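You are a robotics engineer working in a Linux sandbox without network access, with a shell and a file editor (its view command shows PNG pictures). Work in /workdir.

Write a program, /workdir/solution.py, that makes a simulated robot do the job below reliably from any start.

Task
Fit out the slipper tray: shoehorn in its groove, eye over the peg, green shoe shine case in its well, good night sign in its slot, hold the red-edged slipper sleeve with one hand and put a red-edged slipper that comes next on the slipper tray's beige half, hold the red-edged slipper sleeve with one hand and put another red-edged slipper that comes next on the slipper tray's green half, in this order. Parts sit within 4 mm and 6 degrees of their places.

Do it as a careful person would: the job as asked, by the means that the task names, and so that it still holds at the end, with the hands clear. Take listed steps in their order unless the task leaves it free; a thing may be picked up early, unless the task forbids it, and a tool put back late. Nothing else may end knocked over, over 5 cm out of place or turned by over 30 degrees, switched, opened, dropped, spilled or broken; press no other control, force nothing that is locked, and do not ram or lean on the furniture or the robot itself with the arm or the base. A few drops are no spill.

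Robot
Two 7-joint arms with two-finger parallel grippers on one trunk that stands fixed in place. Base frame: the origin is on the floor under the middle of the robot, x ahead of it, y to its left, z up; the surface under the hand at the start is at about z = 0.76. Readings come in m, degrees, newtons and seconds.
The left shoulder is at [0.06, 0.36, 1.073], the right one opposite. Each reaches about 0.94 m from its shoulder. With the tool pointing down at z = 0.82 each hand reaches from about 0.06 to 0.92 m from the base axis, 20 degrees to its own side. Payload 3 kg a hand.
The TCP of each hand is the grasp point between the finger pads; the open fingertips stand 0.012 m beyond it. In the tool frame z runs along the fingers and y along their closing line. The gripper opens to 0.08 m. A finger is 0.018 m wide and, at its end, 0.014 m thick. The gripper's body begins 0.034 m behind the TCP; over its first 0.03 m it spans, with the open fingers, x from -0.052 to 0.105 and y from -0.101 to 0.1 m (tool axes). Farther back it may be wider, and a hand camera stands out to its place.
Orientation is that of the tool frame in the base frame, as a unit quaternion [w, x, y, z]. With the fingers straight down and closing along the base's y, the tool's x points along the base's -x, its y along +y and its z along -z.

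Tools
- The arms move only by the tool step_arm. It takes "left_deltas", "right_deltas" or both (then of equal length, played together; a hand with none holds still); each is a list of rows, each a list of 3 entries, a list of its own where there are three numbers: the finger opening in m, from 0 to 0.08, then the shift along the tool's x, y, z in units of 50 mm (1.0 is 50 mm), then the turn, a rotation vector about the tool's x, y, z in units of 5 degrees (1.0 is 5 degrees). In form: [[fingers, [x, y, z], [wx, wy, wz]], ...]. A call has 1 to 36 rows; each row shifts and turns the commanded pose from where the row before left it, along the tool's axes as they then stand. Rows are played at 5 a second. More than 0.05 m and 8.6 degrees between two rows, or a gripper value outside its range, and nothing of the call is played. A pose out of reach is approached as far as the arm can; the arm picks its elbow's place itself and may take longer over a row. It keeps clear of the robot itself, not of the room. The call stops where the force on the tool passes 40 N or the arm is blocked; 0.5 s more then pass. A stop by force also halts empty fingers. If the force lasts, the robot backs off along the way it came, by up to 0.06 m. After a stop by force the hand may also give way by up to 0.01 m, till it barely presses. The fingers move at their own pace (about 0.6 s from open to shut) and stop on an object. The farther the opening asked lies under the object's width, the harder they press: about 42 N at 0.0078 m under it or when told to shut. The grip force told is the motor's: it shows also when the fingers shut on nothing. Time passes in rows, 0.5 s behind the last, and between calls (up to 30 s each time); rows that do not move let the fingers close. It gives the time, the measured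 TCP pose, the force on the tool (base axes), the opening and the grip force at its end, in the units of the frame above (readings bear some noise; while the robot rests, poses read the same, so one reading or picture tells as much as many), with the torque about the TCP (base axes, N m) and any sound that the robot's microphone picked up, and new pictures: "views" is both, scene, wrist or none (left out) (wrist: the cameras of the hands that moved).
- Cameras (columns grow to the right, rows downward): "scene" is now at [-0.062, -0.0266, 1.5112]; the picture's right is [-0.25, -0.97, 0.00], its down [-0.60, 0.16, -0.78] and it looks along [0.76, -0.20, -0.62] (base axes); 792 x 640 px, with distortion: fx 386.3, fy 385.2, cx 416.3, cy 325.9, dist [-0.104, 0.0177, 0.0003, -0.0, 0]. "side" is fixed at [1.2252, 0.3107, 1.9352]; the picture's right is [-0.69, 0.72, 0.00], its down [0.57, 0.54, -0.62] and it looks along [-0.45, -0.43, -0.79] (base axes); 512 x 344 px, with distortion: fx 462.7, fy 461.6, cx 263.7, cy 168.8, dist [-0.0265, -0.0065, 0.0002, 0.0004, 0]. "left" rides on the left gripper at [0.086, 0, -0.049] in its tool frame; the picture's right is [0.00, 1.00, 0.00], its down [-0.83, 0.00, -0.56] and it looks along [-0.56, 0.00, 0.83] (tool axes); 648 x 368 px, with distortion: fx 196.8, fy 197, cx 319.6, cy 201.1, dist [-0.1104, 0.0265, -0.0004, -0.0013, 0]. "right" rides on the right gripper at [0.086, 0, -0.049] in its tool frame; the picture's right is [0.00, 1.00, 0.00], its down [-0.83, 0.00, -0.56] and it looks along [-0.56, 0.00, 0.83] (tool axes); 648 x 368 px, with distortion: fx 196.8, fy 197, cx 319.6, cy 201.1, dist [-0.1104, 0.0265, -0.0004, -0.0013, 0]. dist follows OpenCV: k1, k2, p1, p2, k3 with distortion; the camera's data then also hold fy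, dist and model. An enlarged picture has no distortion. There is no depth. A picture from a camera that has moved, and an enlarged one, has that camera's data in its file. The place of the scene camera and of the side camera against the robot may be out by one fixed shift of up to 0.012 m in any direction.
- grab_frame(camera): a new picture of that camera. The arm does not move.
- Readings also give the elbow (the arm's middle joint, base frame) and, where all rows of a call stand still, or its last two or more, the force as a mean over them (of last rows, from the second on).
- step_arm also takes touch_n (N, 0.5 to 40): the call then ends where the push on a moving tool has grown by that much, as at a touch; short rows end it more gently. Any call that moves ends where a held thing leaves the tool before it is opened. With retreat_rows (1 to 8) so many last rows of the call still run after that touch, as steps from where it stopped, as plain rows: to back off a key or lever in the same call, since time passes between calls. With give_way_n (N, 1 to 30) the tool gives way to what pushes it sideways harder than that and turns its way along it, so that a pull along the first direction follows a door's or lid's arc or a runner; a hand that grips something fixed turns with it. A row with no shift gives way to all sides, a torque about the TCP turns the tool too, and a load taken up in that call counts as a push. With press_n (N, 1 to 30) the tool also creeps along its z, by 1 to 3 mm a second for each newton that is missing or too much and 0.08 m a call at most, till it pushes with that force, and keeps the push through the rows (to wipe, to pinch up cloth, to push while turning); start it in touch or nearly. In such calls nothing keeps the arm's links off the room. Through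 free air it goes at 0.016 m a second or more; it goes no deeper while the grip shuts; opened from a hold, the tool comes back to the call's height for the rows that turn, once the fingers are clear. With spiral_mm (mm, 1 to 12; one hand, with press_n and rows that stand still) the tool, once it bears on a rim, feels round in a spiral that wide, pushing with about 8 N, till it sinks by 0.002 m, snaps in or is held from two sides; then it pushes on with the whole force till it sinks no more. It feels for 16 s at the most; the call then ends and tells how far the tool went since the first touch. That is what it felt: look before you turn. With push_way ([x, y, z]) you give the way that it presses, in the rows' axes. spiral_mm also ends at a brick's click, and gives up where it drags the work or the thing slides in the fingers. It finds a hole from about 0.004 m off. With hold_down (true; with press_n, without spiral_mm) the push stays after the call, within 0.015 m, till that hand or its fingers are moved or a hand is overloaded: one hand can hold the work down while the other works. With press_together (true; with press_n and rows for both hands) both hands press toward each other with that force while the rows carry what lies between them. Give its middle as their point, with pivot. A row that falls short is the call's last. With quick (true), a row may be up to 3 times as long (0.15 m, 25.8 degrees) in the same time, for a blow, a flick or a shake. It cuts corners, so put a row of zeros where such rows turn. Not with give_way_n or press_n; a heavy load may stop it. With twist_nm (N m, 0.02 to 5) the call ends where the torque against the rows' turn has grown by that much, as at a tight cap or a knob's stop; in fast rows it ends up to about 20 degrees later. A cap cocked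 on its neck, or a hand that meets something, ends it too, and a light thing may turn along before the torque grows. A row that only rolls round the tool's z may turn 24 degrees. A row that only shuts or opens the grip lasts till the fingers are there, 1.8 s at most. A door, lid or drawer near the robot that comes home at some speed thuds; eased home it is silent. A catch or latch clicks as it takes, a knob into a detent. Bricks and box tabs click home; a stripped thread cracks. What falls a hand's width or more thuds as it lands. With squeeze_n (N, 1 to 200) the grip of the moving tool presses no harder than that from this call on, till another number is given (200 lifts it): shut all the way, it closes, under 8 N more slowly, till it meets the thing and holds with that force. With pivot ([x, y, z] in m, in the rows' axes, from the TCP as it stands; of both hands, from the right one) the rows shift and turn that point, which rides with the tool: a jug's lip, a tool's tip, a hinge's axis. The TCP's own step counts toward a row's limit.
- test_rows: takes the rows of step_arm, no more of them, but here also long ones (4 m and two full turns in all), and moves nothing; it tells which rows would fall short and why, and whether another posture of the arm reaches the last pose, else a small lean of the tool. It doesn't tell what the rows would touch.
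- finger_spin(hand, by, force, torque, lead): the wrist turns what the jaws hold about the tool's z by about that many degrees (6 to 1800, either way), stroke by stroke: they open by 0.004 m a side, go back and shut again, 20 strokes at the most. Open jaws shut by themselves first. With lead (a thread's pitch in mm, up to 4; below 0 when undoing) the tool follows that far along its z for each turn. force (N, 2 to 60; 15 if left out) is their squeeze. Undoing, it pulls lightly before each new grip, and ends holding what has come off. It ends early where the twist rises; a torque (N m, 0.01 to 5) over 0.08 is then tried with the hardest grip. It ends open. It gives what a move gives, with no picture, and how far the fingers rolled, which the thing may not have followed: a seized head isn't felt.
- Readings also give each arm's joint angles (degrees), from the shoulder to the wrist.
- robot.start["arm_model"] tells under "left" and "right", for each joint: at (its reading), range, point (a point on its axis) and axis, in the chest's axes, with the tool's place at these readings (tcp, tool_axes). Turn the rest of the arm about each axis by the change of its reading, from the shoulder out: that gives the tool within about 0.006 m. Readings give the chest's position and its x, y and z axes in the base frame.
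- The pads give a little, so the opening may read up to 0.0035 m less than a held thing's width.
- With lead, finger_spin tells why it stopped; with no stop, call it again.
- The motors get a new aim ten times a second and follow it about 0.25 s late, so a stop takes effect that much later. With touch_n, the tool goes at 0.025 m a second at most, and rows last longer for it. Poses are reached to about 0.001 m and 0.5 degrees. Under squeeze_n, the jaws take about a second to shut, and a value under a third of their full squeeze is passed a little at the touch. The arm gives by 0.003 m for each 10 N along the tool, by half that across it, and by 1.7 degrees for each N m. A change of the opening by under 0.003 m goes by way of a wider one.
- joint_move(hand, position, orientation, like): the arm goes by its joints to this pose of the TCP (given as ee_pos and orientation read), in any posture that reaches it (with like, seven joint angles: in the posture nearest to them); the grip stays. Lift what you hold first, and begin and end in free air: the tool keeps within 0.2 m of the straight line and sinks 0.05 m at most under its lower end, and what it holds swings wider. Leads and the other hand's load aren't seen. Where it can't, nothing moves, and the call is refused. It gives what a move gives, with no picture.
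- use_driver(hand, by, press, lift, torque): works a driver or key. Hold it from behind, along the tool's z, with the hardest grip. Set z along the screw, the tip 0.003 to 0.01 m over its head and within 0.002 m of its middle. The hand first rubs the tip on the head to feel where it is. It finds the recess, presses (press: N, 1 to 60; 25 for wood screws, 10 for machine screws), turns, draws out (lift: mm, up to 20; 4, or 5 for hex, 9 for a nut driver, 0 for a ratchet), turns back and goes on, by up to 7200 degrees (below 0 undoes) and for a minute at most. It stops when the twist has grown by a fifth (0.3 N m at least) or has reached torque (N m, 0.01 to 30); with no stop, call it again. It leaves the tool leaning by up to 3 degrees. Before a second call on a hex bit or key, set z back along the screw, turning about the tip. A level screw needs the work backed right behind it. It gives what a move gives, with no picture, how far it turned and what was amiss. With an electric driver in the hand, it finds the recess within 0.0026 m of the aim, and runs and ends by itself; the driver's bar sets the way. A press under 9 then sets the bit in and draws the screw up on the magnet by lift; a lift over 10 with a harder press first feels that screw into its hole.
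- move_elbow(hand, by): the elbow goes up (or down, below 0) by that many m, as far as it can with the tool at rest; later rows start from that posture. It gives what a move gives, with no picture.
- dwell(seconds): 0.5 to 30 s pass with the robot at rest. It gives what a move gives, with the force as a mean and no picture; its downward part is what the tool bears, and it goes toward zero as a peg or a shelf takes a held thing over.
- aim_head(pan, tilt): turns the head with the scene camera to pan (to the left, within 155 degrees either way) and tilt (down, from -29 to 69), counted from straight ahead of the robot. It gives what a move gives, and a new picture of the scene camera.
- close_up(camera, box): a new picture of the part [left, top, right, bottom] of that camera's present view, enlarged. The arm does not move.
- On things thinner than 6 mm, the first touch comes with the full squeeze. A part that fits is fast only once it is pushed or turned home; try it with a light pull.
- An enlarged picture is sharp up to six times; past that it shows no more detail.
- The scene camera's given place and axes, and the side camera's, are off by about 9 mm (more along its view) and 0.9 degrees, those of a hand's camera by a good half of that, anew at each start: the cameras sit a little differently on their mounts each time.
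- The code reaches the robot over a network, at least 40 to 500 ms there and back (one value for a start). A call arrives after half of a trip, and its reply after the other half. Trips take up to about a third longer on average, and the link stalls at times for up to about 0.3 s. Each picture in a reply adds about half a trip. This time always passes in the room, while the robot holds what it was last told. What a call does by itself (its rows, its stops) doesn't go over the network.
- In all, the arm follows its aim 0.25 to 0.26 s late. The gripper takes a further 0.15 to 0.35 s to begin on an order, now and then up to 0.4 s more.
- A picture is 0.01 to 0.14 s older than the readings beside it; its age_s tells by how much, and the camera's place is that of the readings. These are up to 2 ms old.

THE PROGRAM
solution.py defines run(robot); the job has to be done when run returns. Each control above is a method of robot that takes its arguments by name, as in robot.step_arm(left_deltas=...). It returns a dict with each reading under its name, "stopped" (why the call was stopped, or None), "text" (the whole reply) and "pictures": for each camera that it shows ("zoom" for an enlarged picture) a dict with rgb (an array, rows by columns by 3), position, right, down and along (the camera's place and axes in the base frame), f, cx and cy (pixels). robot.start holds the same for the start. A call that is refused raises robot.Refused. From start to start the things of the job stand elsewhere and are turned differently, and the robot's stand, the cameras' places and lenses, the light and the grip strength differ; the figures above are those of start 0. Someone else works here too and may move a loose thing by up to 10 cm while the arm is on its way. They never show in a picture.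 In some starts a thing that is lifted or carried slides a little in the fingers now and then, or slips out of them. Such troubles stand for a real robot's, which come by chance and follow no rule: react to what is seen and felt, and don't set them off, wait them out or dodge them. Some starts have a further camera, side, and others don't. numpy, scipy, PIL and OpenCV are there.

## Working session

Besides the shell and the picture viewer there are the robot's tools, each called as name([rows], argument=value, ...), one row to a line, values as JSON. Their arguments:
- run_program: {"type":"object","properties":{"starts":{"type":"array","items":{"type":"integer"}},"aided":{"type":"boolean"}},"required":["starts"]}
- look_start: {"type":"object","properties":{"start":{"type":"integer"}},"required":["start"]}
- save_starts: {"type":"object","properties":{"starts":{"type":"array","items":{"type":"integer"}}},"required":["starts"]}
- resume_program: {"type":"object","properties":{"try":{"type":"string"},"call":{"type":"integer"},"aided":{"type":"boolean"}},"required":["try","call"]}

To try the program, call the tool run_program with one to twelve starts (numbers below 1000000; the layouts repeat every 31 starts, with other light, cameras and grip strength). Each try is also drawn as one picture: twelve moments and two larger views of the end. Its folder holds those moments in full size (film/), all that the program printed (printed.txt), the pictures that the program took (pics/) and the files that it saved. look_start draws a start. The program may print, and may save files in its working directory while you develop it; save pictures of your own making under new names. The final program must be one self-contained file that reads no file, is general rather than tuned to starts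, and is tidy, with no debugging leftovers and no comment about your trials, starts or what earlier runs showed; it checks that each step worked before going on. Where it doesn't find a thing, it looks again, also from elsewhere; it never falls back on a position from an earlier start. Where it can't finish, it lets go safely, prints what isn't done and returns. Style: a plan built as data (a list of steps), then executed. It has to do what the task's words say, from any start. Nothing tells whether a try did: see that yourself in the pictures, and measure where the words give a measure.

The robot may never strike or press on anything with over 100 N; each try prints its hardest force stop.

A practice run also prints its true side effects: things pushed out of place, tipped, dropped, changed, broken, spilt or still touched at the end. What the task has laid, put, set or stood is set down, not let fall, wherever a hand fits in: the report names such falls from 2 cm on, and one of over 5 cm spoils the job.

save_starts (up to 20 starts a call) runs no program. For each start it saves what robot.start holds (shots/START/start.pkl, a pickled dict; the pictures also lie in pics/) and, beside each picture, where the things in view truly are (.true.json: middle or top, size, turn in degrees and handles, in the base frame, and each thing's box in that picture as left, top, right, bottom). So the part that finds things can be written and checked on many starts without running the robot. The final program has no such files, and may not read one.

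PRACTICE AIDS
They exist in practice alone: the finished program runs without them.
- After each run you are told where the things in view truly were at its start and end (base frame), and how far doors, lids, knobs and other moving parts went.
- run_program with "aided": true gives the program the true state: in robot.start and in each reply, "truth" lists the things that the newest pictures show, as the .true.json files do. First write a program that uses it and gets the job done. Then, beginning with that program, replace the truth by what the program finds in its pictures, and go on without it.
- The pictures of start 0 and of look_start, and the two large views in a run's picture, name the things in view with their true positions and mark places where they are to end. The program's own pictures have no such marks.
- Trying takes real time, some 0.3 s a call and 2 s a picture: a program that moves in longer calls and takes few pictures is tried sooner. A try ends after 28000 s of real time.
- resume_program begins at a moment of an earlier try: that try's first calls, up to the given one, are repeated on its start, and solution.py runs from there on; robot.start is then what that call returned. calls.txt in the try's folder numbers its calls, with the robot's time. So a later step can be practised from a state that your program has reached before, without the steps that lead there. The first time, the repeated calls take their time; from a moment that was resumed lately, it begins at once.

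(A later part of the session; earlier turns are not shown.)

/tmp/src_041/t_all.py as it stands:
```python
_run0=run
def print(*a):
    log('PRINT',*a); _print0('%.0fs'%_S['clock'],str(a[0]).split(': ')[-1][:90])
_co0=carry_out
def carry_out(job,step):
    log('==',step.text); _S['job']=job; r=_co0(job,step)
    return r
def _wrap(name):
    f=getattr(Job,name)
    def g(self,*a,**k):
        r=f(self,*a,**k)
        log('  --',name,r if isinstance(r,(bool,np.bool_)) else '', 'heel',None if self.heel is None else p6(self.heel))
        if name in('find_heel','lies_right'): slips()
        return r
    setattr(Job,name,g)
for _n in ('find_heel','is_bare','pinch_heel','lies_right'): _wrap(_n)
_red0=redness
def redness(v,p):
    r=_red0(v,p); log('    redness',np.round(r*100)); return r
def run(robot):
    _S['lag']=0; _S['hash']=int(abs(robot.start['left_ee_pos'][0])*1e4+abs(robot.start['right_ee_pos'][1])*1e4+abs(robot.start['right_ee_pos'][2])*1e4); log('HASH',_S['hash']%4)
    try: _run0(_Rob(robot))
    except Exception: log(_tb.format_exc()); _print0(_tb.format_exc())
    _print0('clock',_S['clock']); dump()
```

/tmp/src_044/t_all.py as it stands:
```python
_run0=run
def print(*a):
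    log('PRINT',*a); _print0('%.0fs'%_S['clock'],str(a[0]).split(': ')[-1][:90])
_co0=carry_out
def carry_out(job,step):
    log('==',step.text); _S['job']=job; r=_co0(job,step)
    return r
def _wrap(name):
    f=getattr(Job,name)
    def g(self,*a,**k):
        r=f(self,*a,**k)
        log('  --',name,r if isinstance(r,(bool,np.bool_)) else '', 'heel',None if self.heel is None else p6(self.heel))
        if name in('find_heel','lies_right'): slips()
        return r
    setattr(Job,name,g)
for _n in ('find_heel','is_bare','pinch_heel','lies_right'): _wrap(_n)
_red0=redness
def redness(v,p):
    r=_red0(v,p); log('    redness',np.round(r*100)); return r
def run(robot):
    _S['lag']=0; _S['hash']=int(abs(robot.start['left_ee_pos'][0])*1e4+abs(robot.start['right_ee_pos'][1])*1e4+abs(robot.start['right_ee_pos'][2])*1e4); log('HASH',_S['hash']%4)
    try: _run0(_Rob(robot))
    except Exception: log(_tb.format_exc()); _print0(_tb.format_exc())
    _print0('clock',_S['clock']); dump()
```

```bash
cd /workdir && wc -l src/*.py && cat tools/b.sh && N=6 tools/b.sh dev.py t_all.py 2>&1 | tail -20
```

```text
   222 src/a_base.py
   300 src/b_sight.py
   201 src/c_things.py
   560 src/d_job.py
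    87 src/dev.py
     9 src/dev_head.py
   363 src/e_slippers.py
    39 src/exp_data.py
    24 src/t_all.py
    32 src/t_drop.py
    12 src/t_lat.py
    25 src/t_pinch.py
    15 src/t_pinch2.py
    15 src/t_rigid.py
    41 src/t_slip.py
    25 src/t_var.py
  1970 total
#!/bin/bash
cd /workdir; cat src/a_base.py src/b_sight.py src/c_things.py src/d_job.py $(ls src/e_*.py 2>/dev/null) "${@/#/src/}" > solution.py; python3 tools/smoke.py ${N:-3} 2>&1 | tail -25; wc -l solution.py
0 2 ['0s The slipper tray is fitted out.', 'clock 0.0']
1 2 ['0s The slipper tray is fitted out.']
2 7 ['0s The slipper tray is fitted out.']
3 5 ['0s The slipper tray is fitted out.']
4 5 ['0s The slipper tray is fitted out.']
5 8 ['0s The slipper tray is fitted out.']
1757 solution.py
```

```bash
cd /workdir && cat src/a_base.py
```

```text
"""Fit out the slipper tray: shoehorn, shoe shine case, good night sign and two slippers.

Poses are 4x4 matrices in the base frame, lengths are in metres and angles in degrees.
The right hand looks and places; the left hand holds the slipper sleeve.
"""
from dataclasses import dataclass
from itertools import product

import cv2
import numpy as np
from numpy.linalg import inv, norm
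from scipy.interpolate import CubicSpline
from scipy.optimize import least_squares
from scipy.spatial.transform import Rotation


class Setback(Exception):
    """A step did not go as planned."""


# ---------------------------------------------------------------- poses

def frame(place=(0, 0, 0), yaw=0.0, tilt=0.0, roll=0.0):
    pose = np.eye(4)
    pose[:3, :3] = Rotation.from_euler("ZYX", [yaw, tilt, roll], degrees=True).as_matrix()
    pose[:3, 3] = place
    return pose


def twist(shift_and_turn):
    """The pose for a shift and a rotation vector in radians."""
    pose = np.eye(4)
    pose[:3, :3] = Rotation.from_rotvec(shift_and_turn[3:]).as_matrix()
    pose[:3, 3] = shift_and_turn[:3]
    return pose


DOWN = np.diag([-1.0, 1.0, -1.0, 1.0])


def tool(place, yaw=0.0, tilt=0.0, roll=0.0):
    """Fingers down. At yaw 0 the camera is on the robot's side; tilt raises the camera's side."""
    return frame(place, yaw, tilt, roll) @ DOWN


def shifted(pose, x=0.0, y=0.0, z=0.0):
    return frame((x, y, z)) @ pose


def at_height(pose, z):
    return shifted(pose, z=z - pose[2, 3])


def carry(pose, points):
    return np.asarray(points, float) @ pose[:3, :3].T + pose[:3, 3]


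def heading(pose):
    return np.degrees(np.arctan2(pose[1, 0], pose[0, 0]))


def turn_of(pose):
    return Rotation.from_matrix(pose[:3, :3]).as_rotvec(degrees=True)


def apart(a, b):
    """Distance and angle between two poses."""
    step = inv(a) @ b
    return norm(step[:3, 3]), norm(turn_of(step))


def tool_angles(pose):
    """Yaw, tilt and roll of a tool pose, with the yaw unwound as the wrist has to take it."""
    yaw, tilt, roll = Rotation.from_matrix((pose @ DOWN)[:3, :3]).as_euler("ZYX", degrees=True)
    return np.array([(yaw + 125) % 360 - 125, tilt, roll])


# ---------------------------------------------------------------- arms

ROW_SHIFT, ROW_TURN, CALL_ROWS = 0.047, 8.2, 36
TIP = 0.0125
WIDE_OPEN = 0.08
SHOULDERS = {"left": (0.06, 0.36, 1.073), "right": (0.06, -0.36, 1.073)}
WRIST_BEHIND, WRIST_ASIDE, ARM_LENGTH = 0.207, 0.088, 0.719
WRIST_BENT_BACK = -28
THINNEST_LOAD = {"left": 0.0007, "right": 0.01}


def between(start, goal, pace=ROW_SHIFT):
    """Tool poses along the straight leg from start to goal, none farther apart than pace."""
    first = np.r_[start[:3, 3], tool_angles(start)]
    leg = np.r_[goal[:3, 3], tool_angles(goal)] - first
    count = int(max(norm(leg[:3]) / pace, (np.hypot(*leg[3:5]) + abs(leg[5])) / ROW_TURN)) + 1
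    return [tool(point[:3], *point[3:]) for point in np.linspace(first, first + leg, count + 1)[1:]]


class Arm:
    """One arm and its latest readings. Rows count from its aim, which the tool follows within a millimetre."""

    def __init__(self, robot, side, readings):
        self.robot, self.side, self.readings = robot, side, readings
        self.opening = WIDE_OPEN
        self.aim = self.pose
        self.first_posture = {"position": readings[side + "_ee_pos"], "orientation": readings[side + "_orientation"],
                              "like": readings[side + "_joint angles"]}

    @property
    def pose(self):
        w, x, y, z = self.readings[self.side + "_orientation"]
        pose = frame(self.readings[self.side + "_ee_pos"])
        pose[:3, :3] = Rotation.from_quat([x, y, z, w]).as_matrix()
        return pose

    @property
    def width(self):
        return self.readings[self.side + "_grip_width"]

    @property
    def squeeze(self):
        return self.readings[self.side + "_grip_force"]

    @property
    def holds(self):
        """Whether the shut fingers have something between them. They halt short of shut when it leaves them."""
        return self.opening == 0 and self.width > THINNEST_LOAD[self.side] and not self.readings.get(self.side + "_emptied")

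    def spare_reach(self, pose):
        """How much farther the arm could stretch with the tool at pose."""
        wrist = pose[:3, 3] - WRIST_BEHIND * pose[:3, 2] - SHOULDERS[self.side]
        return ARM_LENGTH - np.hypot(norm(np.cross(wrist, pose[:3, 2])) - WRIST_ASIDE, wrist @ pose[:3, 2])

    def track(self, way, pace=ROW_SHIFT):
        poses = [self.aim]
        for goal in way:
            poses += between(poses[-1], goal, pace)
        return poses

    def rows(self, track):
        steps = [inv(a) @ b for a, b in zip(track, track[1:])]
        return [[self.opening, (step[:3, 3] / 0.05).tolist(), (turn_of(step) / 5).tolist()] for step in steps]

    def still(self, count):
        return [[self.opening, [0, 0, 0], [0, 0, 0]]] * count

    def play(self, rows, **options):
        """Play rows. Gives the reason why they were stopped, or None."""
        if self.opening:
            self.readings[self.side + "_emptied"] = False
        for first in range(0, len(rows), CALL_ROWS):
            piece = rows[first:first + CALL_ROWS]
            reply = self.robot.step_arm(**{self.side + "_deltas": piece}, **options)
            self.readings.update(reply)
            for side in SHOULDERS:
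                if f"({side} hand): the held thing left" in (reply["stopped"] or ""):
                    self.readings[side + "_emptied"] = True
            for _, shift, turn in piece:
                self.aim = self.aim @ twist(np.r_[np.multiply(shift, 0.05), np.radians(turn) * 5])
            lag = inv(self.aim) @ self.pose
            lost = reply["stopped"] or "press_n" in options or norm(lag[:3, 3]) > 0.004
            self.aim = self.pose if lost else self.aim @ twist(0.3 * np.r_[lag[:3, 3], np.radians(turn_of(lag))])
            if reply["stopped"]:
                return reply["stopped"]
        return None

    def can(self, *way):
        """Whether the joints allow the way."""
        track = self.track(way)
        stride = (len(track) - 1) // (CALL_ROWS - 1) + 1
        rows = self.rows(track[:-1:stride] + track[-1:])
        return "every row is in reach" in self.robot.test_rows(**{self.side + "_deltas": rows})["text"]

    def move(self, *way, pace=ROW_SHIFT, rest=0, **options):
        track = self.track(way, pace)
        for first in range(0, len(track) - 1, CALL_ROWS - rest):
            piece = track[first:first + CALL_ROWS - rest + 1]
            stopped = self.play(self.rows(piece) + self.still(rest), **options)
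            distance, angle = apart(self.pose, piece[-1])
            if stopped or distance > 0.008 or angle > 4:
                raise Setback(f"the {self.side} arm did not arrive: {stopped or 'out of reach'}")

    def nudge(self, x=0.0, y=0.0, z=0.0, pace=ROW_SHIFT, **options):
        self.move(shifted(self.aim, x, y, z), pace=pace, **options)

    def trim(self, goal):
        """Take out the last millimetre or two to goal."""
        for _ in range(2):
            miss = (goal - self.pose)[:3, 3]
            if norm(miss) > 0.0008:
                self.nudge(*(0.8 * miss))

    def feel(self, depth, force=3.0, pace=0.002):
        """Creep down by depth. True if the tool met something on the way."""
        return bool(self.play(self.rows(self.track([shifted(self.aim, z=-depth)], pace)), touch_n=force))

    def press(self, force, *way, pace=0.008, rest=0, **options):
        """Follow way while pressing straight down."""
        downward = (-self.pose[2, :3]).tolist()
        self.play(self.rows(self.track(way, pace)) + self.still(rest), press_n=force, push_way=downward, **options)

    def grip(self, opening, rows=1, **options):
        self.opening = opening
        self.play(self.still(rows), **options)

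    def unwind(self):
        """If the wrist has bent over backward to the end of its range, rise and go back to the first posture."""
        if self.readings[self.side + "_joint angles"][5] < WRIST_BENT_BACK:
            self.play(self.rows(self.track([shifted(self.aim, z=0.12)])))
            self.readings.update(self.robot.joint_move(hand=self.side, **self.first_posture))
            self.aim = self.pose


# ---------------------------------------------------------------- the hand camera

CAMERA_IN_TOOL = tool((0, 0, 0))
CAMERA_IN_TOOL[:3] = np.array([[0, -0.8268, -0.5625, 0.086], [1, 0, 0, 0], [0, -0.5625, 0.8268, -0.049]])
PLUMB = 34.2


def looking(point, distance, yaw=0.0, tilt=PLUMB):
    """The tool pose from which the hand camera faces point; at the tilt PLUMB it looks straight down."""
    turned = tool((0, 0, 0), yaw, tilt)
    return shifted(turned, *(np.asarray(point) - carry(turned @ CAMERA_IN_TOOL, (0, 0, distance))))
```

```bash
cd /workdir && cat src/b_sight.py
```

```text
# ---------------------------------------------------------------- edges

BRIGHTER = (0.33, 0.34, 0.33)
DARKER = (-0.6, -0.2, -0.2)
FAR_DARKER = (-0.048, -0.016, -0.016)
PALER = (0.0, 0.2, 0.8)
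LESS_RED = (-0.6, 1.0, 0.0)
GREENER = (-1.6, 1.6, 0.0)
REDDER = (1.0, -1.0, 0.0)


def edge(points, outward, along=None, contrast=BRIGHTER, stripe=0.0, shows_from=(0, 0, 0), hides_wall=False):
    """Edge points as rows: place, way out, way along, the side from which it shows (zero for any),
    what the inner side has more of (in log RGB), and its half width if it is a stripe.
    With hides_wall it counts only while the wall under it is hidden."""
    along = np.cross((0, 0, 1), outward) if along is None else along
    shows_from = np.subtract((0, 0, 0.1), outward) if hides_wall else shows_from
    return np.c_[np.hstack(np.broadcast_arrays(points, outward, along, shows_from)),
                 np.tile(np.r_[contrast, stripe], (len(points), 1))]


def line(start, end, outward, spacing=0.003, **kind):
    span = np.subtract(end, start)
    count = int(np.clip(norm(span) / spacing, 4, 40))
    return edge(np.linspace(start, end, count + 2)[1:-1], outward, span / norm(span), **kind)


def arc(centre, radius, start=0, end=360, count=36, **kind):
    angles = np.radians(start + (np.arange(count) + 0.5) * (end - start) / count)
    outward = np.c_[np.cos(angles), np.sin(angles), 0 * angles]
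    return edge(centre + radius * outward, outward, **kind)


def rectangle(x0, x1, y0, y1, z, corner=0.0, spacing=0.003, **kind):
    left, right, low, high = x0 + corner, x1 - corner, y0 + corner, y1 - corner
    sides = [line((left, y, z), (right, y, z), (0, out, 0), spacing, **kind) for y, out in ((y0, -1), (y1, 1))]
    sides += [line((x, low, z), (x, high, z), (out, 0, 0), spacing, **kind) for x, out in ((x0, -1), (x1, 1))]
    bends = [arc((x, y, z), corner, 90 * k, 90 * k + 90, int(corner * np.pi / 2 / spacing), **kind)
             for k, (x, y) in enumerate([(right, high), (left, high), (left, low), (right, low)])]
    return np.vstack(sides + bends)


def mirrored(side):
    """A closed outline from its left side."""
    return np.vstack([side, side[::-1] * (1, -1)])


def curve(side, z, count, **kind):
    """Edge points along both sides of a smooth outline whose left side runs toward +x."""
    run = np.r_[0, np.cumsum(norm(np.diff(side, axis=0), axis=1))]
    spline, stations = CubicSpline(run, side), np.linspace(0, run[-1], 2 * count + 1)[1::2]
    outward = spline(stations, 1)[:, ::-1] * (-1, 1)
    outward /= norm(outward, axis=1, keepdims=True)
    return edge(np.c_[mirrored(spline(stations)), np.full(2 * count, z)], np.c_[mirrored(outward), np.zeros(2 * count)], **kind)


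def hollow(edges):
    """The same edges round an opening."""
    return np.c_[edges[:, :3], -edges[:, 3:6], edges[:, 6:]]


def on_wall(edges):
    """The same outline as the lower edge of a band on the walls."""
    return np.c_[edges[:, :3], np.tile((0, 0, -1), (len(edges), 1)), edges[:, 6:9], edges[:, 3:6] - (0, 0, 0.15), edges[:, 12:]]


def moved(edges, pose):
    return np.c_[carry(pose, edges[:, :3]), (edges[:, 3:12].reshape(-1, 3) @ pose[:3, :3].T).reshape(-1, 9), edges[:, 12:]]


def box(x, y, z):
    return np.array(list(product(x, y, z)), float)


def hand_boxes(opening):
    """Lowest and highest corners, in the tool's axes, of fingertips, finger shanks, body and camera."""
    inner = opening / 2
    return np.array([[(-0.0095, inner, -0.008), (0.0095, inner + 0.015, TIP)],
                     [(-0.0095, -inner - 0.015, -0.008), (0.0095, -inner, TIP)],
                     [(-0.012, inner, -0.034), (0.012, inner + 0.028, -0.008)],
                     [(-0.012, -inner - 0.028, -0.034), (0.012, -inner, -0.008)],
                     [(-0.052, -0.102, -0.13), (0.034, 0.102, -0.034)],
                     [(0.034, -0.04, -0.09), (0.106, 0.04, -0.034)]])


def gap(boxes, pose, points):
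    """The least distance from the boxes, standing at pose, to the points."""
    local = carry(inv(pose), points)
    outside = np.maximum(boxes[:, None, 0] - local, local - boxes[:, None, 1])
    return (norm(np.maximum(outside, 0), axis=-1) + np.minimum(outside.max(-1), 0)).min()


def lowest(boxes, pose):
    return min(carry(pose, box(*corners.T))[:, 2].min() for corners in boxes)


# ---------------------------------------------------------------- pictures

class View:
    """A picture of the hand camera. mount is the camera's true pose in the frame of its given one,
    offset the fixed shift of its given places against the readings of the hand, and cast its tint in log RGB."""

    def __init__(self, picture, hand, mount, offset, cast):
        self.picture, self.hand, self.mount = picture, hand, mount
        self.given = frame(picture["position"] - offset)
        axes = np.array([picture["right"], picture["down"], picture["along"]], float).T
        self.given[:3, :3] = Rotation.from_matrix(axes).as_matrix()
        blur = 0.7 if "dist" in picture else 1.1
        self.tones = np.log(cv2.GaussianBlur(picture["rgb"].astype(np.float32), (0, 0), blur) + 4) - np.float32(cast)
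        self.clear = np.ones(self.tones.shape[:2], np.uint8)
        self.hide(carry(hand, box((-0.05, 0.034), (-0.102, 0.102), (-0.036, -0.032))))

    @property
    def camera(self):
        return self.given @ self.mount

    def pixels(self, points):
        local = carry(inv(self.camera), points)
        depth = np.maximum(local[..., 2], 0.25 * norm(local, axis=-1))
        x, y = local[..., 0] / depth, local[..., 1] / depth
        k1, k2, p1, p2, _ = self.picture.get("dist", np.zeros(5))
        square = x * x + y * y
        gain = 1 + k1 * square + k2 * square ** 2
        x, y = (x * gain + 2 * p1 * x * y + p2 * (square + 2 * x * x),
                y * gain + 2 * p2 * x * y + p1 * (square + 2 * y * y))
        f = self.picture["f"]
        return np.stack([f * x + self.picture["cx"], self.picture.get("fy", f) * y + self.picture["cy"]], -1) - 0.5

    def hide(self, corners):
        """Leave out what the body with these corners covers."""
        cv2.fillConvexPoly(self.clear, cv2.convexHull(self.pixels(corners).round().astype(np.int32)), 0)

    def hide_fingers(self, opening):
        for low, high in hand_boxes(opening)[:4]:
            self.hide(carry(self.hand, box(*zip(low - 0.002, high + 0.002))))

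    def sample(self, pixels):
        """Log RGB at a grid of pixels, and where that is worth anything."""
        grid = np.clip(pixels, -99, 9999).astype(np.float32)
        return (cv2.remap(self.tones, grid, None, cv2.INTER_CUBIC, borderMode=cv2.BORDER_REPLICATE),
                cv2.remap(self.clear, grid, None, cv2.INTER_NEAREST) > 0)

    def edges(self, edges, pose, reach):
        """Look across each edge point for the real edge. Gives the points in sight, where the edge is,
        the way across it, the pixels in a metre, and whether an edge was there."""
        points, outward, along, shows_from = np.hsplit(moved(edges, pose)[:, :12], 4)
        contrast, stripe = edges[:, None, 12:15], edges[:, 15]
        middle = self.pixels(points)
        along = self.pixels(points + 1e-4 * along) - middle
        along /= norm(along, axis=1, keepdims=True) + 1e-12
        across = along[:, ::-1] * (1, -1)
        scale = ((self.pixels(points + 1e-4 * outward) - middle) * across).sum(1) / 1e-4
        across, scale = across * np.sign(scale)[:, None], abs(scale) + 1e-9
        window = np.maximum(reach * scale, 1.6)
        offsets = window[:, None] * np.linspace(-1, 1, 41)
        flank = np.maximum(stripe * 2 * scale, np.where(stripe, 1.8, 0.9))[:, None]

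        def profile(shift):
            line_of_sight = middle[:, None] + across[:, None] * (offsets + shift)[..., None]
            tones, clear = zip(*(self.sample(line_of_sight + k * along[:, None]) for k in (-1.5, 0, 1.5)))
            return (np.mean(tones, 0) * contrast).sum(-1), np.all(clear, (0, 2))

        (inside, clear_in), (centre, _), (outside, clear_out) = profile(-flank), profile(0), profile(flank)
        brightest = np.maximum(inside, outside)
        step = np.exp(inside - brightest.max(1, keepdims=True)) - np.exp(outside - brightest.max(1, keepdims=True))
        strength = np.where(stripe[:, None], centre - (inside + outside) / 2 - 0.3 * abs(inside - outside), step)
        best = (strength * (1 - 0.4 * np.linspace(-1, 1, 41) ** 2)).argmax(1)
        peak = np.clip(best, 1, 39)
        rows = np.arange(len(edges))
        before, top, after = (strength[rows, peak + k] for k in (-1, 0, 1))
        fine = np.clip(0.5 * (before - after) / np.minimum(before - 2 * top + after, -1e-9), -2, 2)
        spot = middle + across * (offsets[rows, peak] + fine * window / 20)[:, None]
        seen = clear_in & clear_out & (scale > 60) & (((self.camera[:3, 3] - points) * shows_from).sum(1) >= 0)
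        return edges[seen, :3], spot[seen], across[seen], scale[seen], ((best == peak) & (top > 0.025))[seen]

    def misses(self, sighting, pose, tolerance=0.00012):
        """How far the edges of a sighting lie from those of the thing at pose, in their own uncertainties."""
        points, spots, across, scale, found = sighting
        miss = ((self.pixels(carry(pose, points)) - spots) * across).sum(1) / np.hypot(0.25, tolerance * scale)
        return np.where(found, miss, 9.0)


def tamed(misses, limit):
    """Misses whose squares add up to a Cauchy loss, so that stray edges count for little."""
    return np.sign(misses) * limit * np.sqrt(np.log1p((misses / limit) ** 2))


FLAT = (0.02, 0.02, 0.0001, 0.001, 0.001, 0.2)
ON_TABLE = (0.01, 0.01, 0.0002, 0.0005, 0.0005, 0.05)
LEANING = (0.005, 0.005, 0.0002, 0.001, 0.05, 0.1)
FREE = (0.02, 0.02, 0.003, 0.03, 0.05, 0.2)
ASKEW = (0.02, 0.02, 0.006, 0.1, 0.1, 0.2)
BETWEEN_PADS = (0.003, 0.0001, 0.003, 0.003, 0.05, 0.003)


def fit(views, edges, pose, reaches, slack=FLAT, tolerance=0.00012, fewest=16):
    """Move pose, within slack, till the edges lie on those in the pictures.
    Gives the pose and the share of the edge points in sight that agree with it, if there are not too few."""
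    change = np.zeros(6)
    for reach in reaches:
        sightings = [view.edges(edges, pose @ twist(change * slack), reach) for view in views]

        def misses(trial):
            return np.concatenate([v.misses(s, pose @ twist(trial * slack), tolerance) for v, s in zip(views, sightings)])

        limit = max(1.2, 0.12 * reach / tolerance)
        change = least_squares(lambda c: np.r_[0.5 * tamed(misses(c), limit), c], change, max_nfev=25).x
    agree = abs(misses(change)) < 2.5
    return pose @ twist(change * slack), agree.mean() if len(agree) >= fewest else 0.0


# ---------------------------------------------------------------- finding things by colour and outline

# Middle and spread of log(green / red) and log(green / blue).
COLOURS = {"wood": (-0.24, 0.53, 0.16, 0.17), "beige": (-0.11, 0.32, 0.13, 0.12),
           "green": (0.23, 0.24, 0.22, 0.16), "pale": (-0.05, 0.06, 0.17, 0.12)}


def likeness(tones, colour):
    red, blue, red_spread, blue_spread = COLOURS[colour]
    square = (((tones[..., 1] - tones[..., 0] - red) / red_spread) ** 2
              + ((tones[..., 1] - tones[..., 2] - blue) / blue_spread) ** 2)
    return 1 / (1 + square ** 2)


def colour_cast(view, patches, pose):
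    """The tint, in log RGB, that the coloured oblongs of a thing at pose have in the picture."""
    tints = []
    for colour, level, corners in patches:
        tones, clear = view.sample(view.pixels(carry(pose, box(*np.linspace(corners[0], corners[2], 20).T, (level,))))[None])
        red, blue = COLOURS[colour][:2]
        tints.append(tones[clear] - tones[clear][:, 1:2] + (red, 0, blue))
    return np.median(np.vstack(tints), axis=0)


def distinct(peaks, distance, angle):
    """Of (score, pose) pairs that lie close together the best one only, in the order of their scores."""
    places = []
    for score, pose in sorted(peaks, key=lambda peak: -peak[0])[:60]:
        if all(np.any(np.greater(apart(pose, other), (distance, angle))) for _, other in places):
            places.append((score, pose))
    return places


def search(view, patches, floor, area, cell, turns, leave_out=()):
    """Slide coloured polygons, each at its height over the floor, across a plan of the area (x0, x1, y0, y1).
    Gives distinct places as (score, pose), the best first."""
    x, y = np.meshgrid(np.arange(*area[:2], cell), np.arange(*area[2:], cell))
    wanted = np.ones(x.shape, np.uint8)
    for corners in leave_out:
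        cv2.fillConvexPoly(wanted, cv2.convexHull(((corners[:, :2] - area[::2]) / cell).round().astype(np.int32)), 0)
    plans = []
    for colour, level, _ in patches:
        tones, clear = view.sample(view.pixels(np.stack([x, y, 0 * x + floor + level], -1)))
        plans.append(np.where(clear & (wanted > 0), likeness(tones, colour), 0.25).astype(np.float32))
    half = int(max(norm(polygon, axis=1).max() for *_, polygon in patches) / cell) + 8
    peaks = []
    for turn in turns:
        score = np.zeros(x.shape, np.float32)
        for plan, (*_, polygon) in zip(plans, patches):
            inside = np.zeros((2 * half + 1,) * 2, np.uint8)
            corners = (polygon @ frame(yaw=turn)[:2, :2].T / cell + half) * 16
            cv2.fillPoly(inside, [corners.round().astype(np.int32)], 1, shift=4)
            border = cv2.dilate(inside, np.ones((11, 11))) - cv2.dilate(inside, np.ones((3, 3)))
            score += cv2.filter2D(plan, -1, inside / inside.sum() - border / border.sum(), borderType=cv2.BORDER_REPLICATE)
        for _ in range(3):
            row, column = np.unravel_index(score.argmax(), score.shape)
            peaks.append((score[row, column] / len(patches), frame((x[row, column], y[row, column], floor), turn)))
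            cv2.circle(score, (int(column), int(row)), half // 2, 0, -1)
    return distinct(peaks, 0.4 * half * cell, 30)


def scan(view, edges, pose, span, turns=(0,), cell=0.002):
    """Slide and turn the edges within span (x, y) of pose. Gives distinct poses at which they stand out, the best first."""
    shifts = box(*(np.arange(-half, half + cell / 2, cell) for half in span), (0,)) @ pose[:3, :3].T
    peaks = []
    for turn in turns:
        turned = pose @ frame(yaw=turn)
        points, outward, _, shows_from, contrast, stripe = np.hsplit(moved(edges, turned), (3, 6, 9, 12, 15))
        inside, centre, outside = (view.sample(view.pixels(shifts[:, None] + points + side * outward))
                                   for side in (-0.0025, 0, 0.0025))
        seen = inside[1] & outside[1] & (((view.camera[:3, 3] - points) * shows_from).sum(1) >= 0)
        inside, centre, outside = ((tones * contrast).sum(-1) for tones, _ in (inside, centre, outside))
        step = np.where(stripe.T, centre - np.maximum(inside, outside), inside - outside)
        score = (seen * np.tanh(step / 0.1)).sum(1)
        for _ in range(2):
            peaks.append((score.max(), shifted(turned, *shifts[score.argmax()])))
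            score[norm(shifts - shifts[score.argmax()], axis=1) < 0.008] = -np.inf
    return [pose for _, pose in distinct(peaks, 0.008, 12)]


def redness(view, points):
    tones, _ = view.sample(view.pixels(points)[None])
    return tones[0] @ REDDER


def oblong(x0, x1, y0, y1):
    return np.array([(x0, y0), (x1, y0), (x1, y1), (x0, y1)], float)
```

```bash
cd /workdir && cat src/c_things.py
```

```text
# ---------------------------------------------------------------- the things

@dataclass(eq=False)
class Thing:
    """Looks and bulk of a thing, in its own frame, whose origin lies on its underside.
    It stands that high over the desk, unless it has come down on one of its bases."""
    name: str
    patches: list
    turns: range
    edges: np.ndarray
    solids: list
    least_match: float
    stands_on: float = 0.0
    bases: tuple = ()
    cell: float = 0.002
    tolerance: float = 0.00012

    def points(self, pose):
        """Points all over the thing's bulk."""
        grids = [[np.linspace(a, b, int((b - a) / 0.012) + 2) for a, b in solid] for solid in self.solids]
        return carry(pose, np.vstack([box(*grid) for grid in grids]))

    @property
    def boxes(self):
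        return np.array(self.solids).transpose(0, 2, 1)

    @property
    def height(self):
        return self.boxes[:, 1, 2].max()

    @property
    def top(self):
        return frame((0, 0, self.height))

    @property
    def middle(self):
        return frame(self.boxes.mean((0, 1)))

    def corners(self, pose):
        return [carry(pose, box(*solid)) for solid in self.solids]


@dataclass(eq=False)
class Part(Thing):
    """A thing with a seat in the tray. A grip is a tool pose in the part's frame and the width that it spans;
    a spare grip only takes it to a stage on the mat, where it can be gripped anew.
    The part first meets the tray at the height entry, and leaves its seat in view when held that far aside."""
    seat: np.ndarray = None
    entry: float = 0.0
    rim: float = 0.0
    aside: float = 0.0
    grips: tuple = ()
    spare_grips: tuple = ()
    stages: tuple = ()
    two_way: bool = False
    leans: tuple = (0,)
    slack: tuple = FLAT
    near_edges: np.ndarray = None
    held_edges: np.ndarray = None
    least_share: float = 0.7
    becomes: Thing = None
    righted: np.ndarray = None


MAT, RIM, BAR, BLOCK, PEG = 0.0055, 0.009, 0.0199, 0.0169, 0.0297
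STAGE, HALF_TURN = frame((-0.066, -0.07, MAT), -90), frame(yaw=180)
RINGS = np.vstack([arc((x, 0, 0.0058), 0.024, stripe=0.001) for x in (-0.066, 0.066)])
TRAY = Thing(
    "slipper tray", [("green", MAT, oblong(-0.131, 0, -0.152, 0.152)), ("beige", MAT, oblong(0, 0.131, -0.152, 0.152))],
    range(0, 360, 4),
    np.vstack([RINGS,
               line((-0.1345, 0.152, BAR), (0.1345, 0.152, BAR), (0, -1, 0), contrast=(0, -1, 0), hides_wall=True),
               line((-0.1345, 0.2038, BAR), (0.1345, 0.2038, BAR), (0, 1, 0), contrast=(-1, 1, 0.3)),
               line((-0.1305, -0.15, 0.0057), (-0.1305, 0.15, 0.0057), (-1, 0, 0), hides_wall=True),
               line((0.1308, -0.15, 0.0057), (0.1308, 0.15, 0.0057), (1, 0, 0), hides_wall=True),
               line((-0.13, -0.1518, 0.0057), (0.13, -0.1518, 0.0057), (0, -1, 0), hides_wall=True),
               hollow(rectangle(-0.1243, -0.0613, 0.1596, 0.1963, BAR)),
               hollow(rectangle(-0.0463, 0.1223, 0.1588, 0.1972, BAR)),
               hollow(rectangle(0.1406, 0.1476, -0.036, 0.036, BLOCK))]),
    [((-0.136, 0.136), (-0.157, 0.152), (0, MAT)), ((-0.135, 0.135), (0.152, 0.204), (0, BAR)),
     ((-0.136, -0.131), (-0.157, 0.152), (0, RIM)), ((0.131, 0.136), (-0.157, 0.152), (0, RIM)),
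     ((-0.136, 0.136), (-0.157, -0.152), (0, RIM))], 0.9, cell=0.004)

# The shoehorn's origin is under its eye, with the blade toward -x.
HORN_SIDE = np.array([(0.013, 0.011), (-0.07, 0.011), (-0.1, 0.0165), (-0.128, 0.017), (-0.14, 0.008)])
HORN_EDGES = np.vstack([line((-0.0697, y, 0.0155), (0.013, y, 0.0155), (0, np.sign(y), 0), hides_wall=True) for y in (-0.011, 0.011)]
                       + [line((0.013, -0.011, 0.0155), (0.013, 0.011, 0.0155), (1, 0, 0), 0.0015, hides_wall=True),
                          hollow(arc((0, 0, 0.0155), 0.0042, count=24))])
HORN = Part(
    "shoehorn", [("wood", 0.013, mirrored(HORN_SIDE))], range(0, 360, 5), HORN_EDGES,
    [((-0.07, 0.013), (-0.011, 0.011), (0, 0.016)), ((-0.14, -0.07), (-0.0175, 0.0175), (0, 0.016))], 1.4, bases=(TRAY,),
    seat=frame((0.104, 0.1779, 0.012)), entry=PEG, rim=BAR, near_edges=HORN_EDGES, held_edges=HORN_EDGES,
    grips=[(tool((x, 0, 0.0195), 180, 25), 0.022) for x in (-0.054, -0.042)],
    spare_grips=[(tool((x, 0, 0.017 + 0.00025 * abs(roll)), yaw, 0, roll), 0.022)
                 for roll in (0, 8, -8) for x in (-0.056, -0.04) for yaw in (0, 180)], stages=[STAGE])

CASE_EMBLEM = arc((0, 0, 0.026), 0.00725, stripe=0.00045, shows_from=(0, 0, 1))
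CASE_TOP = rectangle(-0.0296, 0.0296, -0.0163, 0.0163, 0.0238, 0.01, contrast=GREENER, hides_wall=True)
CASE_SEAM = on_wall(rectangle(-0.03, 0.03, -0.0166, 0.0166, 0.0118, 0.01, contrast=DARKER))
CASE_FOOT = on_wall(rectangle(-0.0299, 0.0299, -0.017, 0.017, 0.0001, 0.01))
CASE_SPANS = [(180, 0.034), (0, 0.034), (90, 0.06), (-90, 0.06)]
CASE = Part(
    "shoe shine case", [("green", 0.024, oblong(-0.029, 0.029, -0.016, 0.016))], range(0, 180, 6),
    np.vstack([CASE_EMBLEM, CASE_TOP]), [((-0.03, 0.03), (-0.017, 0.017), (0, 0.026))], 0.7, bases=(TRAY,),
    seat=frame((-0.0928, 0.1779, 0.012)), entry=BAR, rim=BAR, aside=0.04, two_way=True,
    near_edges=np.vstack([CASE_EMBLEM, CASE_TOP, CASE_SEAM]), held_edges=np.vstack([CASE_EMBLEM, CASE_SEAM, CASE_FOOT]),
    grips=[(tool((0, 0, 0.0228 + 0.00012 * tilt), yaw, tilt), width) for tilt in (12, 24, 0) for yaw, width in CASE_SPANS],
    spare_grips=[(tool((0, 0, 0.024), yaw, 0, roll), width) for roll in (7, -7) for yaw, width in CASE_SPANS],
    stages=[frame((0.045, -0.07, MAT))])

# The sign's faces look along x, and the camera is on the +x side when it is gripped. It may lean in its slot.
SIGN_EMBLEM = arc((0, 0, 0), 0.0068, stripe=0.0004, contrast=DARKER, shows_from=(0, 0, 1))
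SIGN_FACE = np.vstack([moved(SIGN_EMBLEM, frame((0.0025, 0, 0.0431), tilt=90)),
                       line((-0.0023, -0.035, 0.055), (-0.0023, 0.035, 0.055), (-1, 0, 0), contrast=PALER)]
                      + [line((0.002, y, 0.014), (0.002, y, 0.053), (0, np.sign(y), 0), contrast=PALER) for y in (-0.035, 0.035)])
SIGN = Part(
    "good night sign", [("wood", 0.012, oblong(-0.018, 0.018, -0.042, 0.042)),
                        ("pale", 0.06, oblong(-0.002, 0.002, -0.034, 0.034))], range(0, 180, 4),
    np.vstack([rectangle(-0.0025, 0.0025, -0.035, 0.035, 0.055, spacing=0.002),
               rectangle(-0.018, 0.018, -0.042, 0.042, 0.0102, hides_wall=True)]),
    [((-0.0025, 0.0025), (-0.035, 0.035), (0, 0.055))], 1.08, stands_on=0.0048, bases=(TRAY,),
    seat=frame((0.1441, 0, 0.005)), entry=BLOCK, rim=BLOCK, aside=0.012, two_way=True, leans=(0, -5, 5, -10, 10),
    slack=LEANING, near_edges=SIGN_FACE,
    held_edges=np.vstack([SIGN_FACE, line((0.0025, -0.035, 0.0004), (0.0025, 0.035, 0.0004), (0, 0, -1), 0.002, contrast=PALER)]),
    grips=[(tool((0, 0, 0.04), 180, 40), 0.07)], stages=[shifted(STAGE, y=-0.045)])

PARTS = [HORN, CASE, SIGN]
HOLDER = Thing(
    "sign holder", SIGN.patches[:1], SIGN.turns, rectangle(-0.018, 0.018, -0.042, 0.042, 0.015, hides_wall=True),
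    [((-0.018, 0.018), (-0.042, 0.042), (0, 0.015))], 1.1)


def tumbled(name, becomes, size, pale, edges, grip, tip=65, turn=0, **kind):
    """A part that has come down on another side, where it has that size and shows a pale oblong on top.
    Its seat is on the stage, tipped that far over its +x edge; from there it becomes the other, turned by turn."""
    x, y, z = size[0] / 2, size[1] / 2, size[2]
    return Part(name, [("pale", z, pale)], range(0, 360, 6), edges, [((-x, x), (-y, y), (0, z))], np.inf,
                bases=(TRAY, HOLDER), tolerance=0.0003, near_edges=edges,
                becomes=becomes, righted=frame((x, 0, z / 2), tilt=-90) @ frame(yaw=turn),
                seat=STAGE @ frame(yaw=180, tilt=tip) @ frame((-x, 0, 0)), stages=[STAGE @ HALF_TURN],
                grips=[(tool(grip, 0, tilt), 2 * y) for tilt in (-20, -16, -12)],
                spare_grips=[(tool((0, 0, grip[2]), yaw, 12), 2 * y) for yaw in (0, 180)], **kind)


def case_wall(width, height, turn):
    """The case with a wall up: the pale band of its base, and to tell on which side of that the lid is,
    its emblem from one side and the dark gap under the lid from the other."""
    band = [on_wall(rectangle(-0.03, 0.03, -0.0168, 0.0168, z, 0.01, 0.0015, contrast=contrast))
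            for z, contrast in ((0.0001, BRIGHTER), (0.0089, DARKER))]
    emblem = arc((0, 0, 0.026), 0.00725, count=48, stripe=0.00045, shows_from=(-0.35, 0, 1))
    crack = line((height / 2, 0.009 - width / 2, 0.0098), (height / 2, width / 2 - 0.009, 0.0098), (0, 0, -1), 0.0004,
                 contrast=FAR_DARKER, stripe=0.0008, shows_from=(1, 0, -6))
    return moved(np.vstack([moved(np.vstack(band), frame(yaw=turn)), emblem, crack]), frame((0.013, 0, height / 2), tilt=-90))


CASE_ON_END = tumbled("case on its end", CASE, (0.026, 0.034, 0.06), oblong(0.004, 0.013, -0.015, 0.015),
                      case_wall(0.034, 0.06, 0), (-0.002, 0, 0.042), least_share=0.78)
CASE_ON_SIDE = tumbled("case on its side", CASE, (0.026, 0.06, 0.034), oblong(0.004, 0.013, -0.028, 0.028),
                       case_wall(0.06, 0.034, 90), (-0.002, 0, 0.022), turn=90, least_share=0.78)
CASE_ON_LID = tumbled(
    "case on its lid", CASE_ON_SIDE, (0.034, 0.06, 0.026), oblong(-0.016, 0.016, -0.029, 0.029),
    rectangle(-0.0168, 0.0168, -0.0298, 0.0298, 0.026, 0.01, 0.0015), (-0.002, 0, 0.018), two_way=True, least_share=0.88)
FLAT_SIGN_EDGES = np.vstack([moved(SIGN_EMBLEM, frame((-0.0156, 0, 0.005))),
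                             rectangle(-0.0275, 0.0275, -0.035, 0.035, 0.005, contrast=PALER)])
FLAT_SIGN = tumbled(
    "fallen sign", SIGN, (0.055, 0.07, 0.005), oblong(-0.027, 0.027, -0.034, 0.034),
    FLAT_SIGN_EDGES, (-0.018, 0, 0.0155), tip=90, slack=ASKEW, least_share=0.82, held_edges=FLAT_SIGN_EDGES)

# The ways in which each part may lie, the right way last.
LIES = {HORN: [HORN], CASE: [CASE_ON_END, CASE_ON_LID, CASE_ON_SIDE, CASE], SIGN: [FLAT_SIGN, SIGN]}

# The middle of a slipper's red edging, from the heel to the toe.
SLIPPER_SIDE = np.array([(0, 0), (0.0048, 0.018), (0.0155, 0.0315), (0.04, 0.0402), (0.095, 0.044), (0.155, 0.0526),
                         (0.21, 0.056), (0.25, 0.0465), (0.272, 0.026), (0.2805, 0)])
HEEL_IN_SLEEVE = 0.0345

# A slipper's origin is where its heel is gripped, and x runs toward the toe.
SOLE, SLIPPER_LENGTH = 0.0065, 0.272
INSOLE_SIDE = np.array([(-0.0087, 0), (-0.0058, 0.0145), (0, 0.0239), (0.01, 0.0322), (0.02, 0.0361), (0.04, 0.0377),
                        (0.06, 0.0388), (0.085, 0.041), (0.11, 0.0443)])
HEEL = curve(INSOLE_SIDE[:7], SOLE, 18, contrast=LESS_RED)
INSOLE = curve(INSOLE_SIDE, SOLE, 36, contrast=LESS_RED)
BEIGE_SLIPPER, GREEN_SLIPPER = SLIPPERS = [Part(
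    f"slipper for the {half} half", [("pale", SOLE, mirrored(SLIPPER_SIDE) - (0.012, 0))], range(0, 360, 5), INSOLE,
    [((-0.016, 0.1), (-0.048, 0.048), (0, 0.008)), ((0.1, 0.25), (-0.06, 0.06), (0, 0.016)),
     ((0.25, 0.272), (-0.04, 0.04), (0, 0.014))], 1.2, cell=0.004,
    tolerance=0.0006, seat=frame((x, -0.135, MAT), 90)) for half, x in (("beige", 0.0655), ("green", -0.0655))]

# The sleeve's origin is at its mouth, and x runs into it. The edging that shows through tells it from other sleeves.
SLEEVE = Thing(
    "slipper sleeve", [("pale", 0.008, oblong(0, 0.322, -0.071, 0.071))], range(0, 360, 5),
    np.vstack([line((0, -0.065, 0.006), (0, 0.065, 0.006), (-1, 0, 0), 0.005, contrast=LESS_RED),
               curve(SLIPPER_SIDE + (HEEL_IN_SLEEVE, 0), 0.011, 40, contrast=REDDER, stripe=0.003)]
              + [line((0.005, y, 0.004), (0.26, y, 0.004), (0, np.sign(y), 0), 0.016, contrast=LESS_RED)
                 for y in (-0.072, 0.072)]),
    [((0, 0.322), (-0.073, 0.073), (0, 0.023))], 1.45, cell=0.004, tolerance=0.0008)
SLEEVE_END = np.vstack([line((0.322, -0.06, 0.004), (0.322, 0.06, 0.004), (1, 0, 0), 0.005, contrast=LESS_RED)]
                       + [line((0.1, y, 0.004), (0.31, y, 0.004), (0, np.sign(y), 0), 0.01, contrast=LESS_RED)
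                          for y in (-0.07, 0.07)])
```

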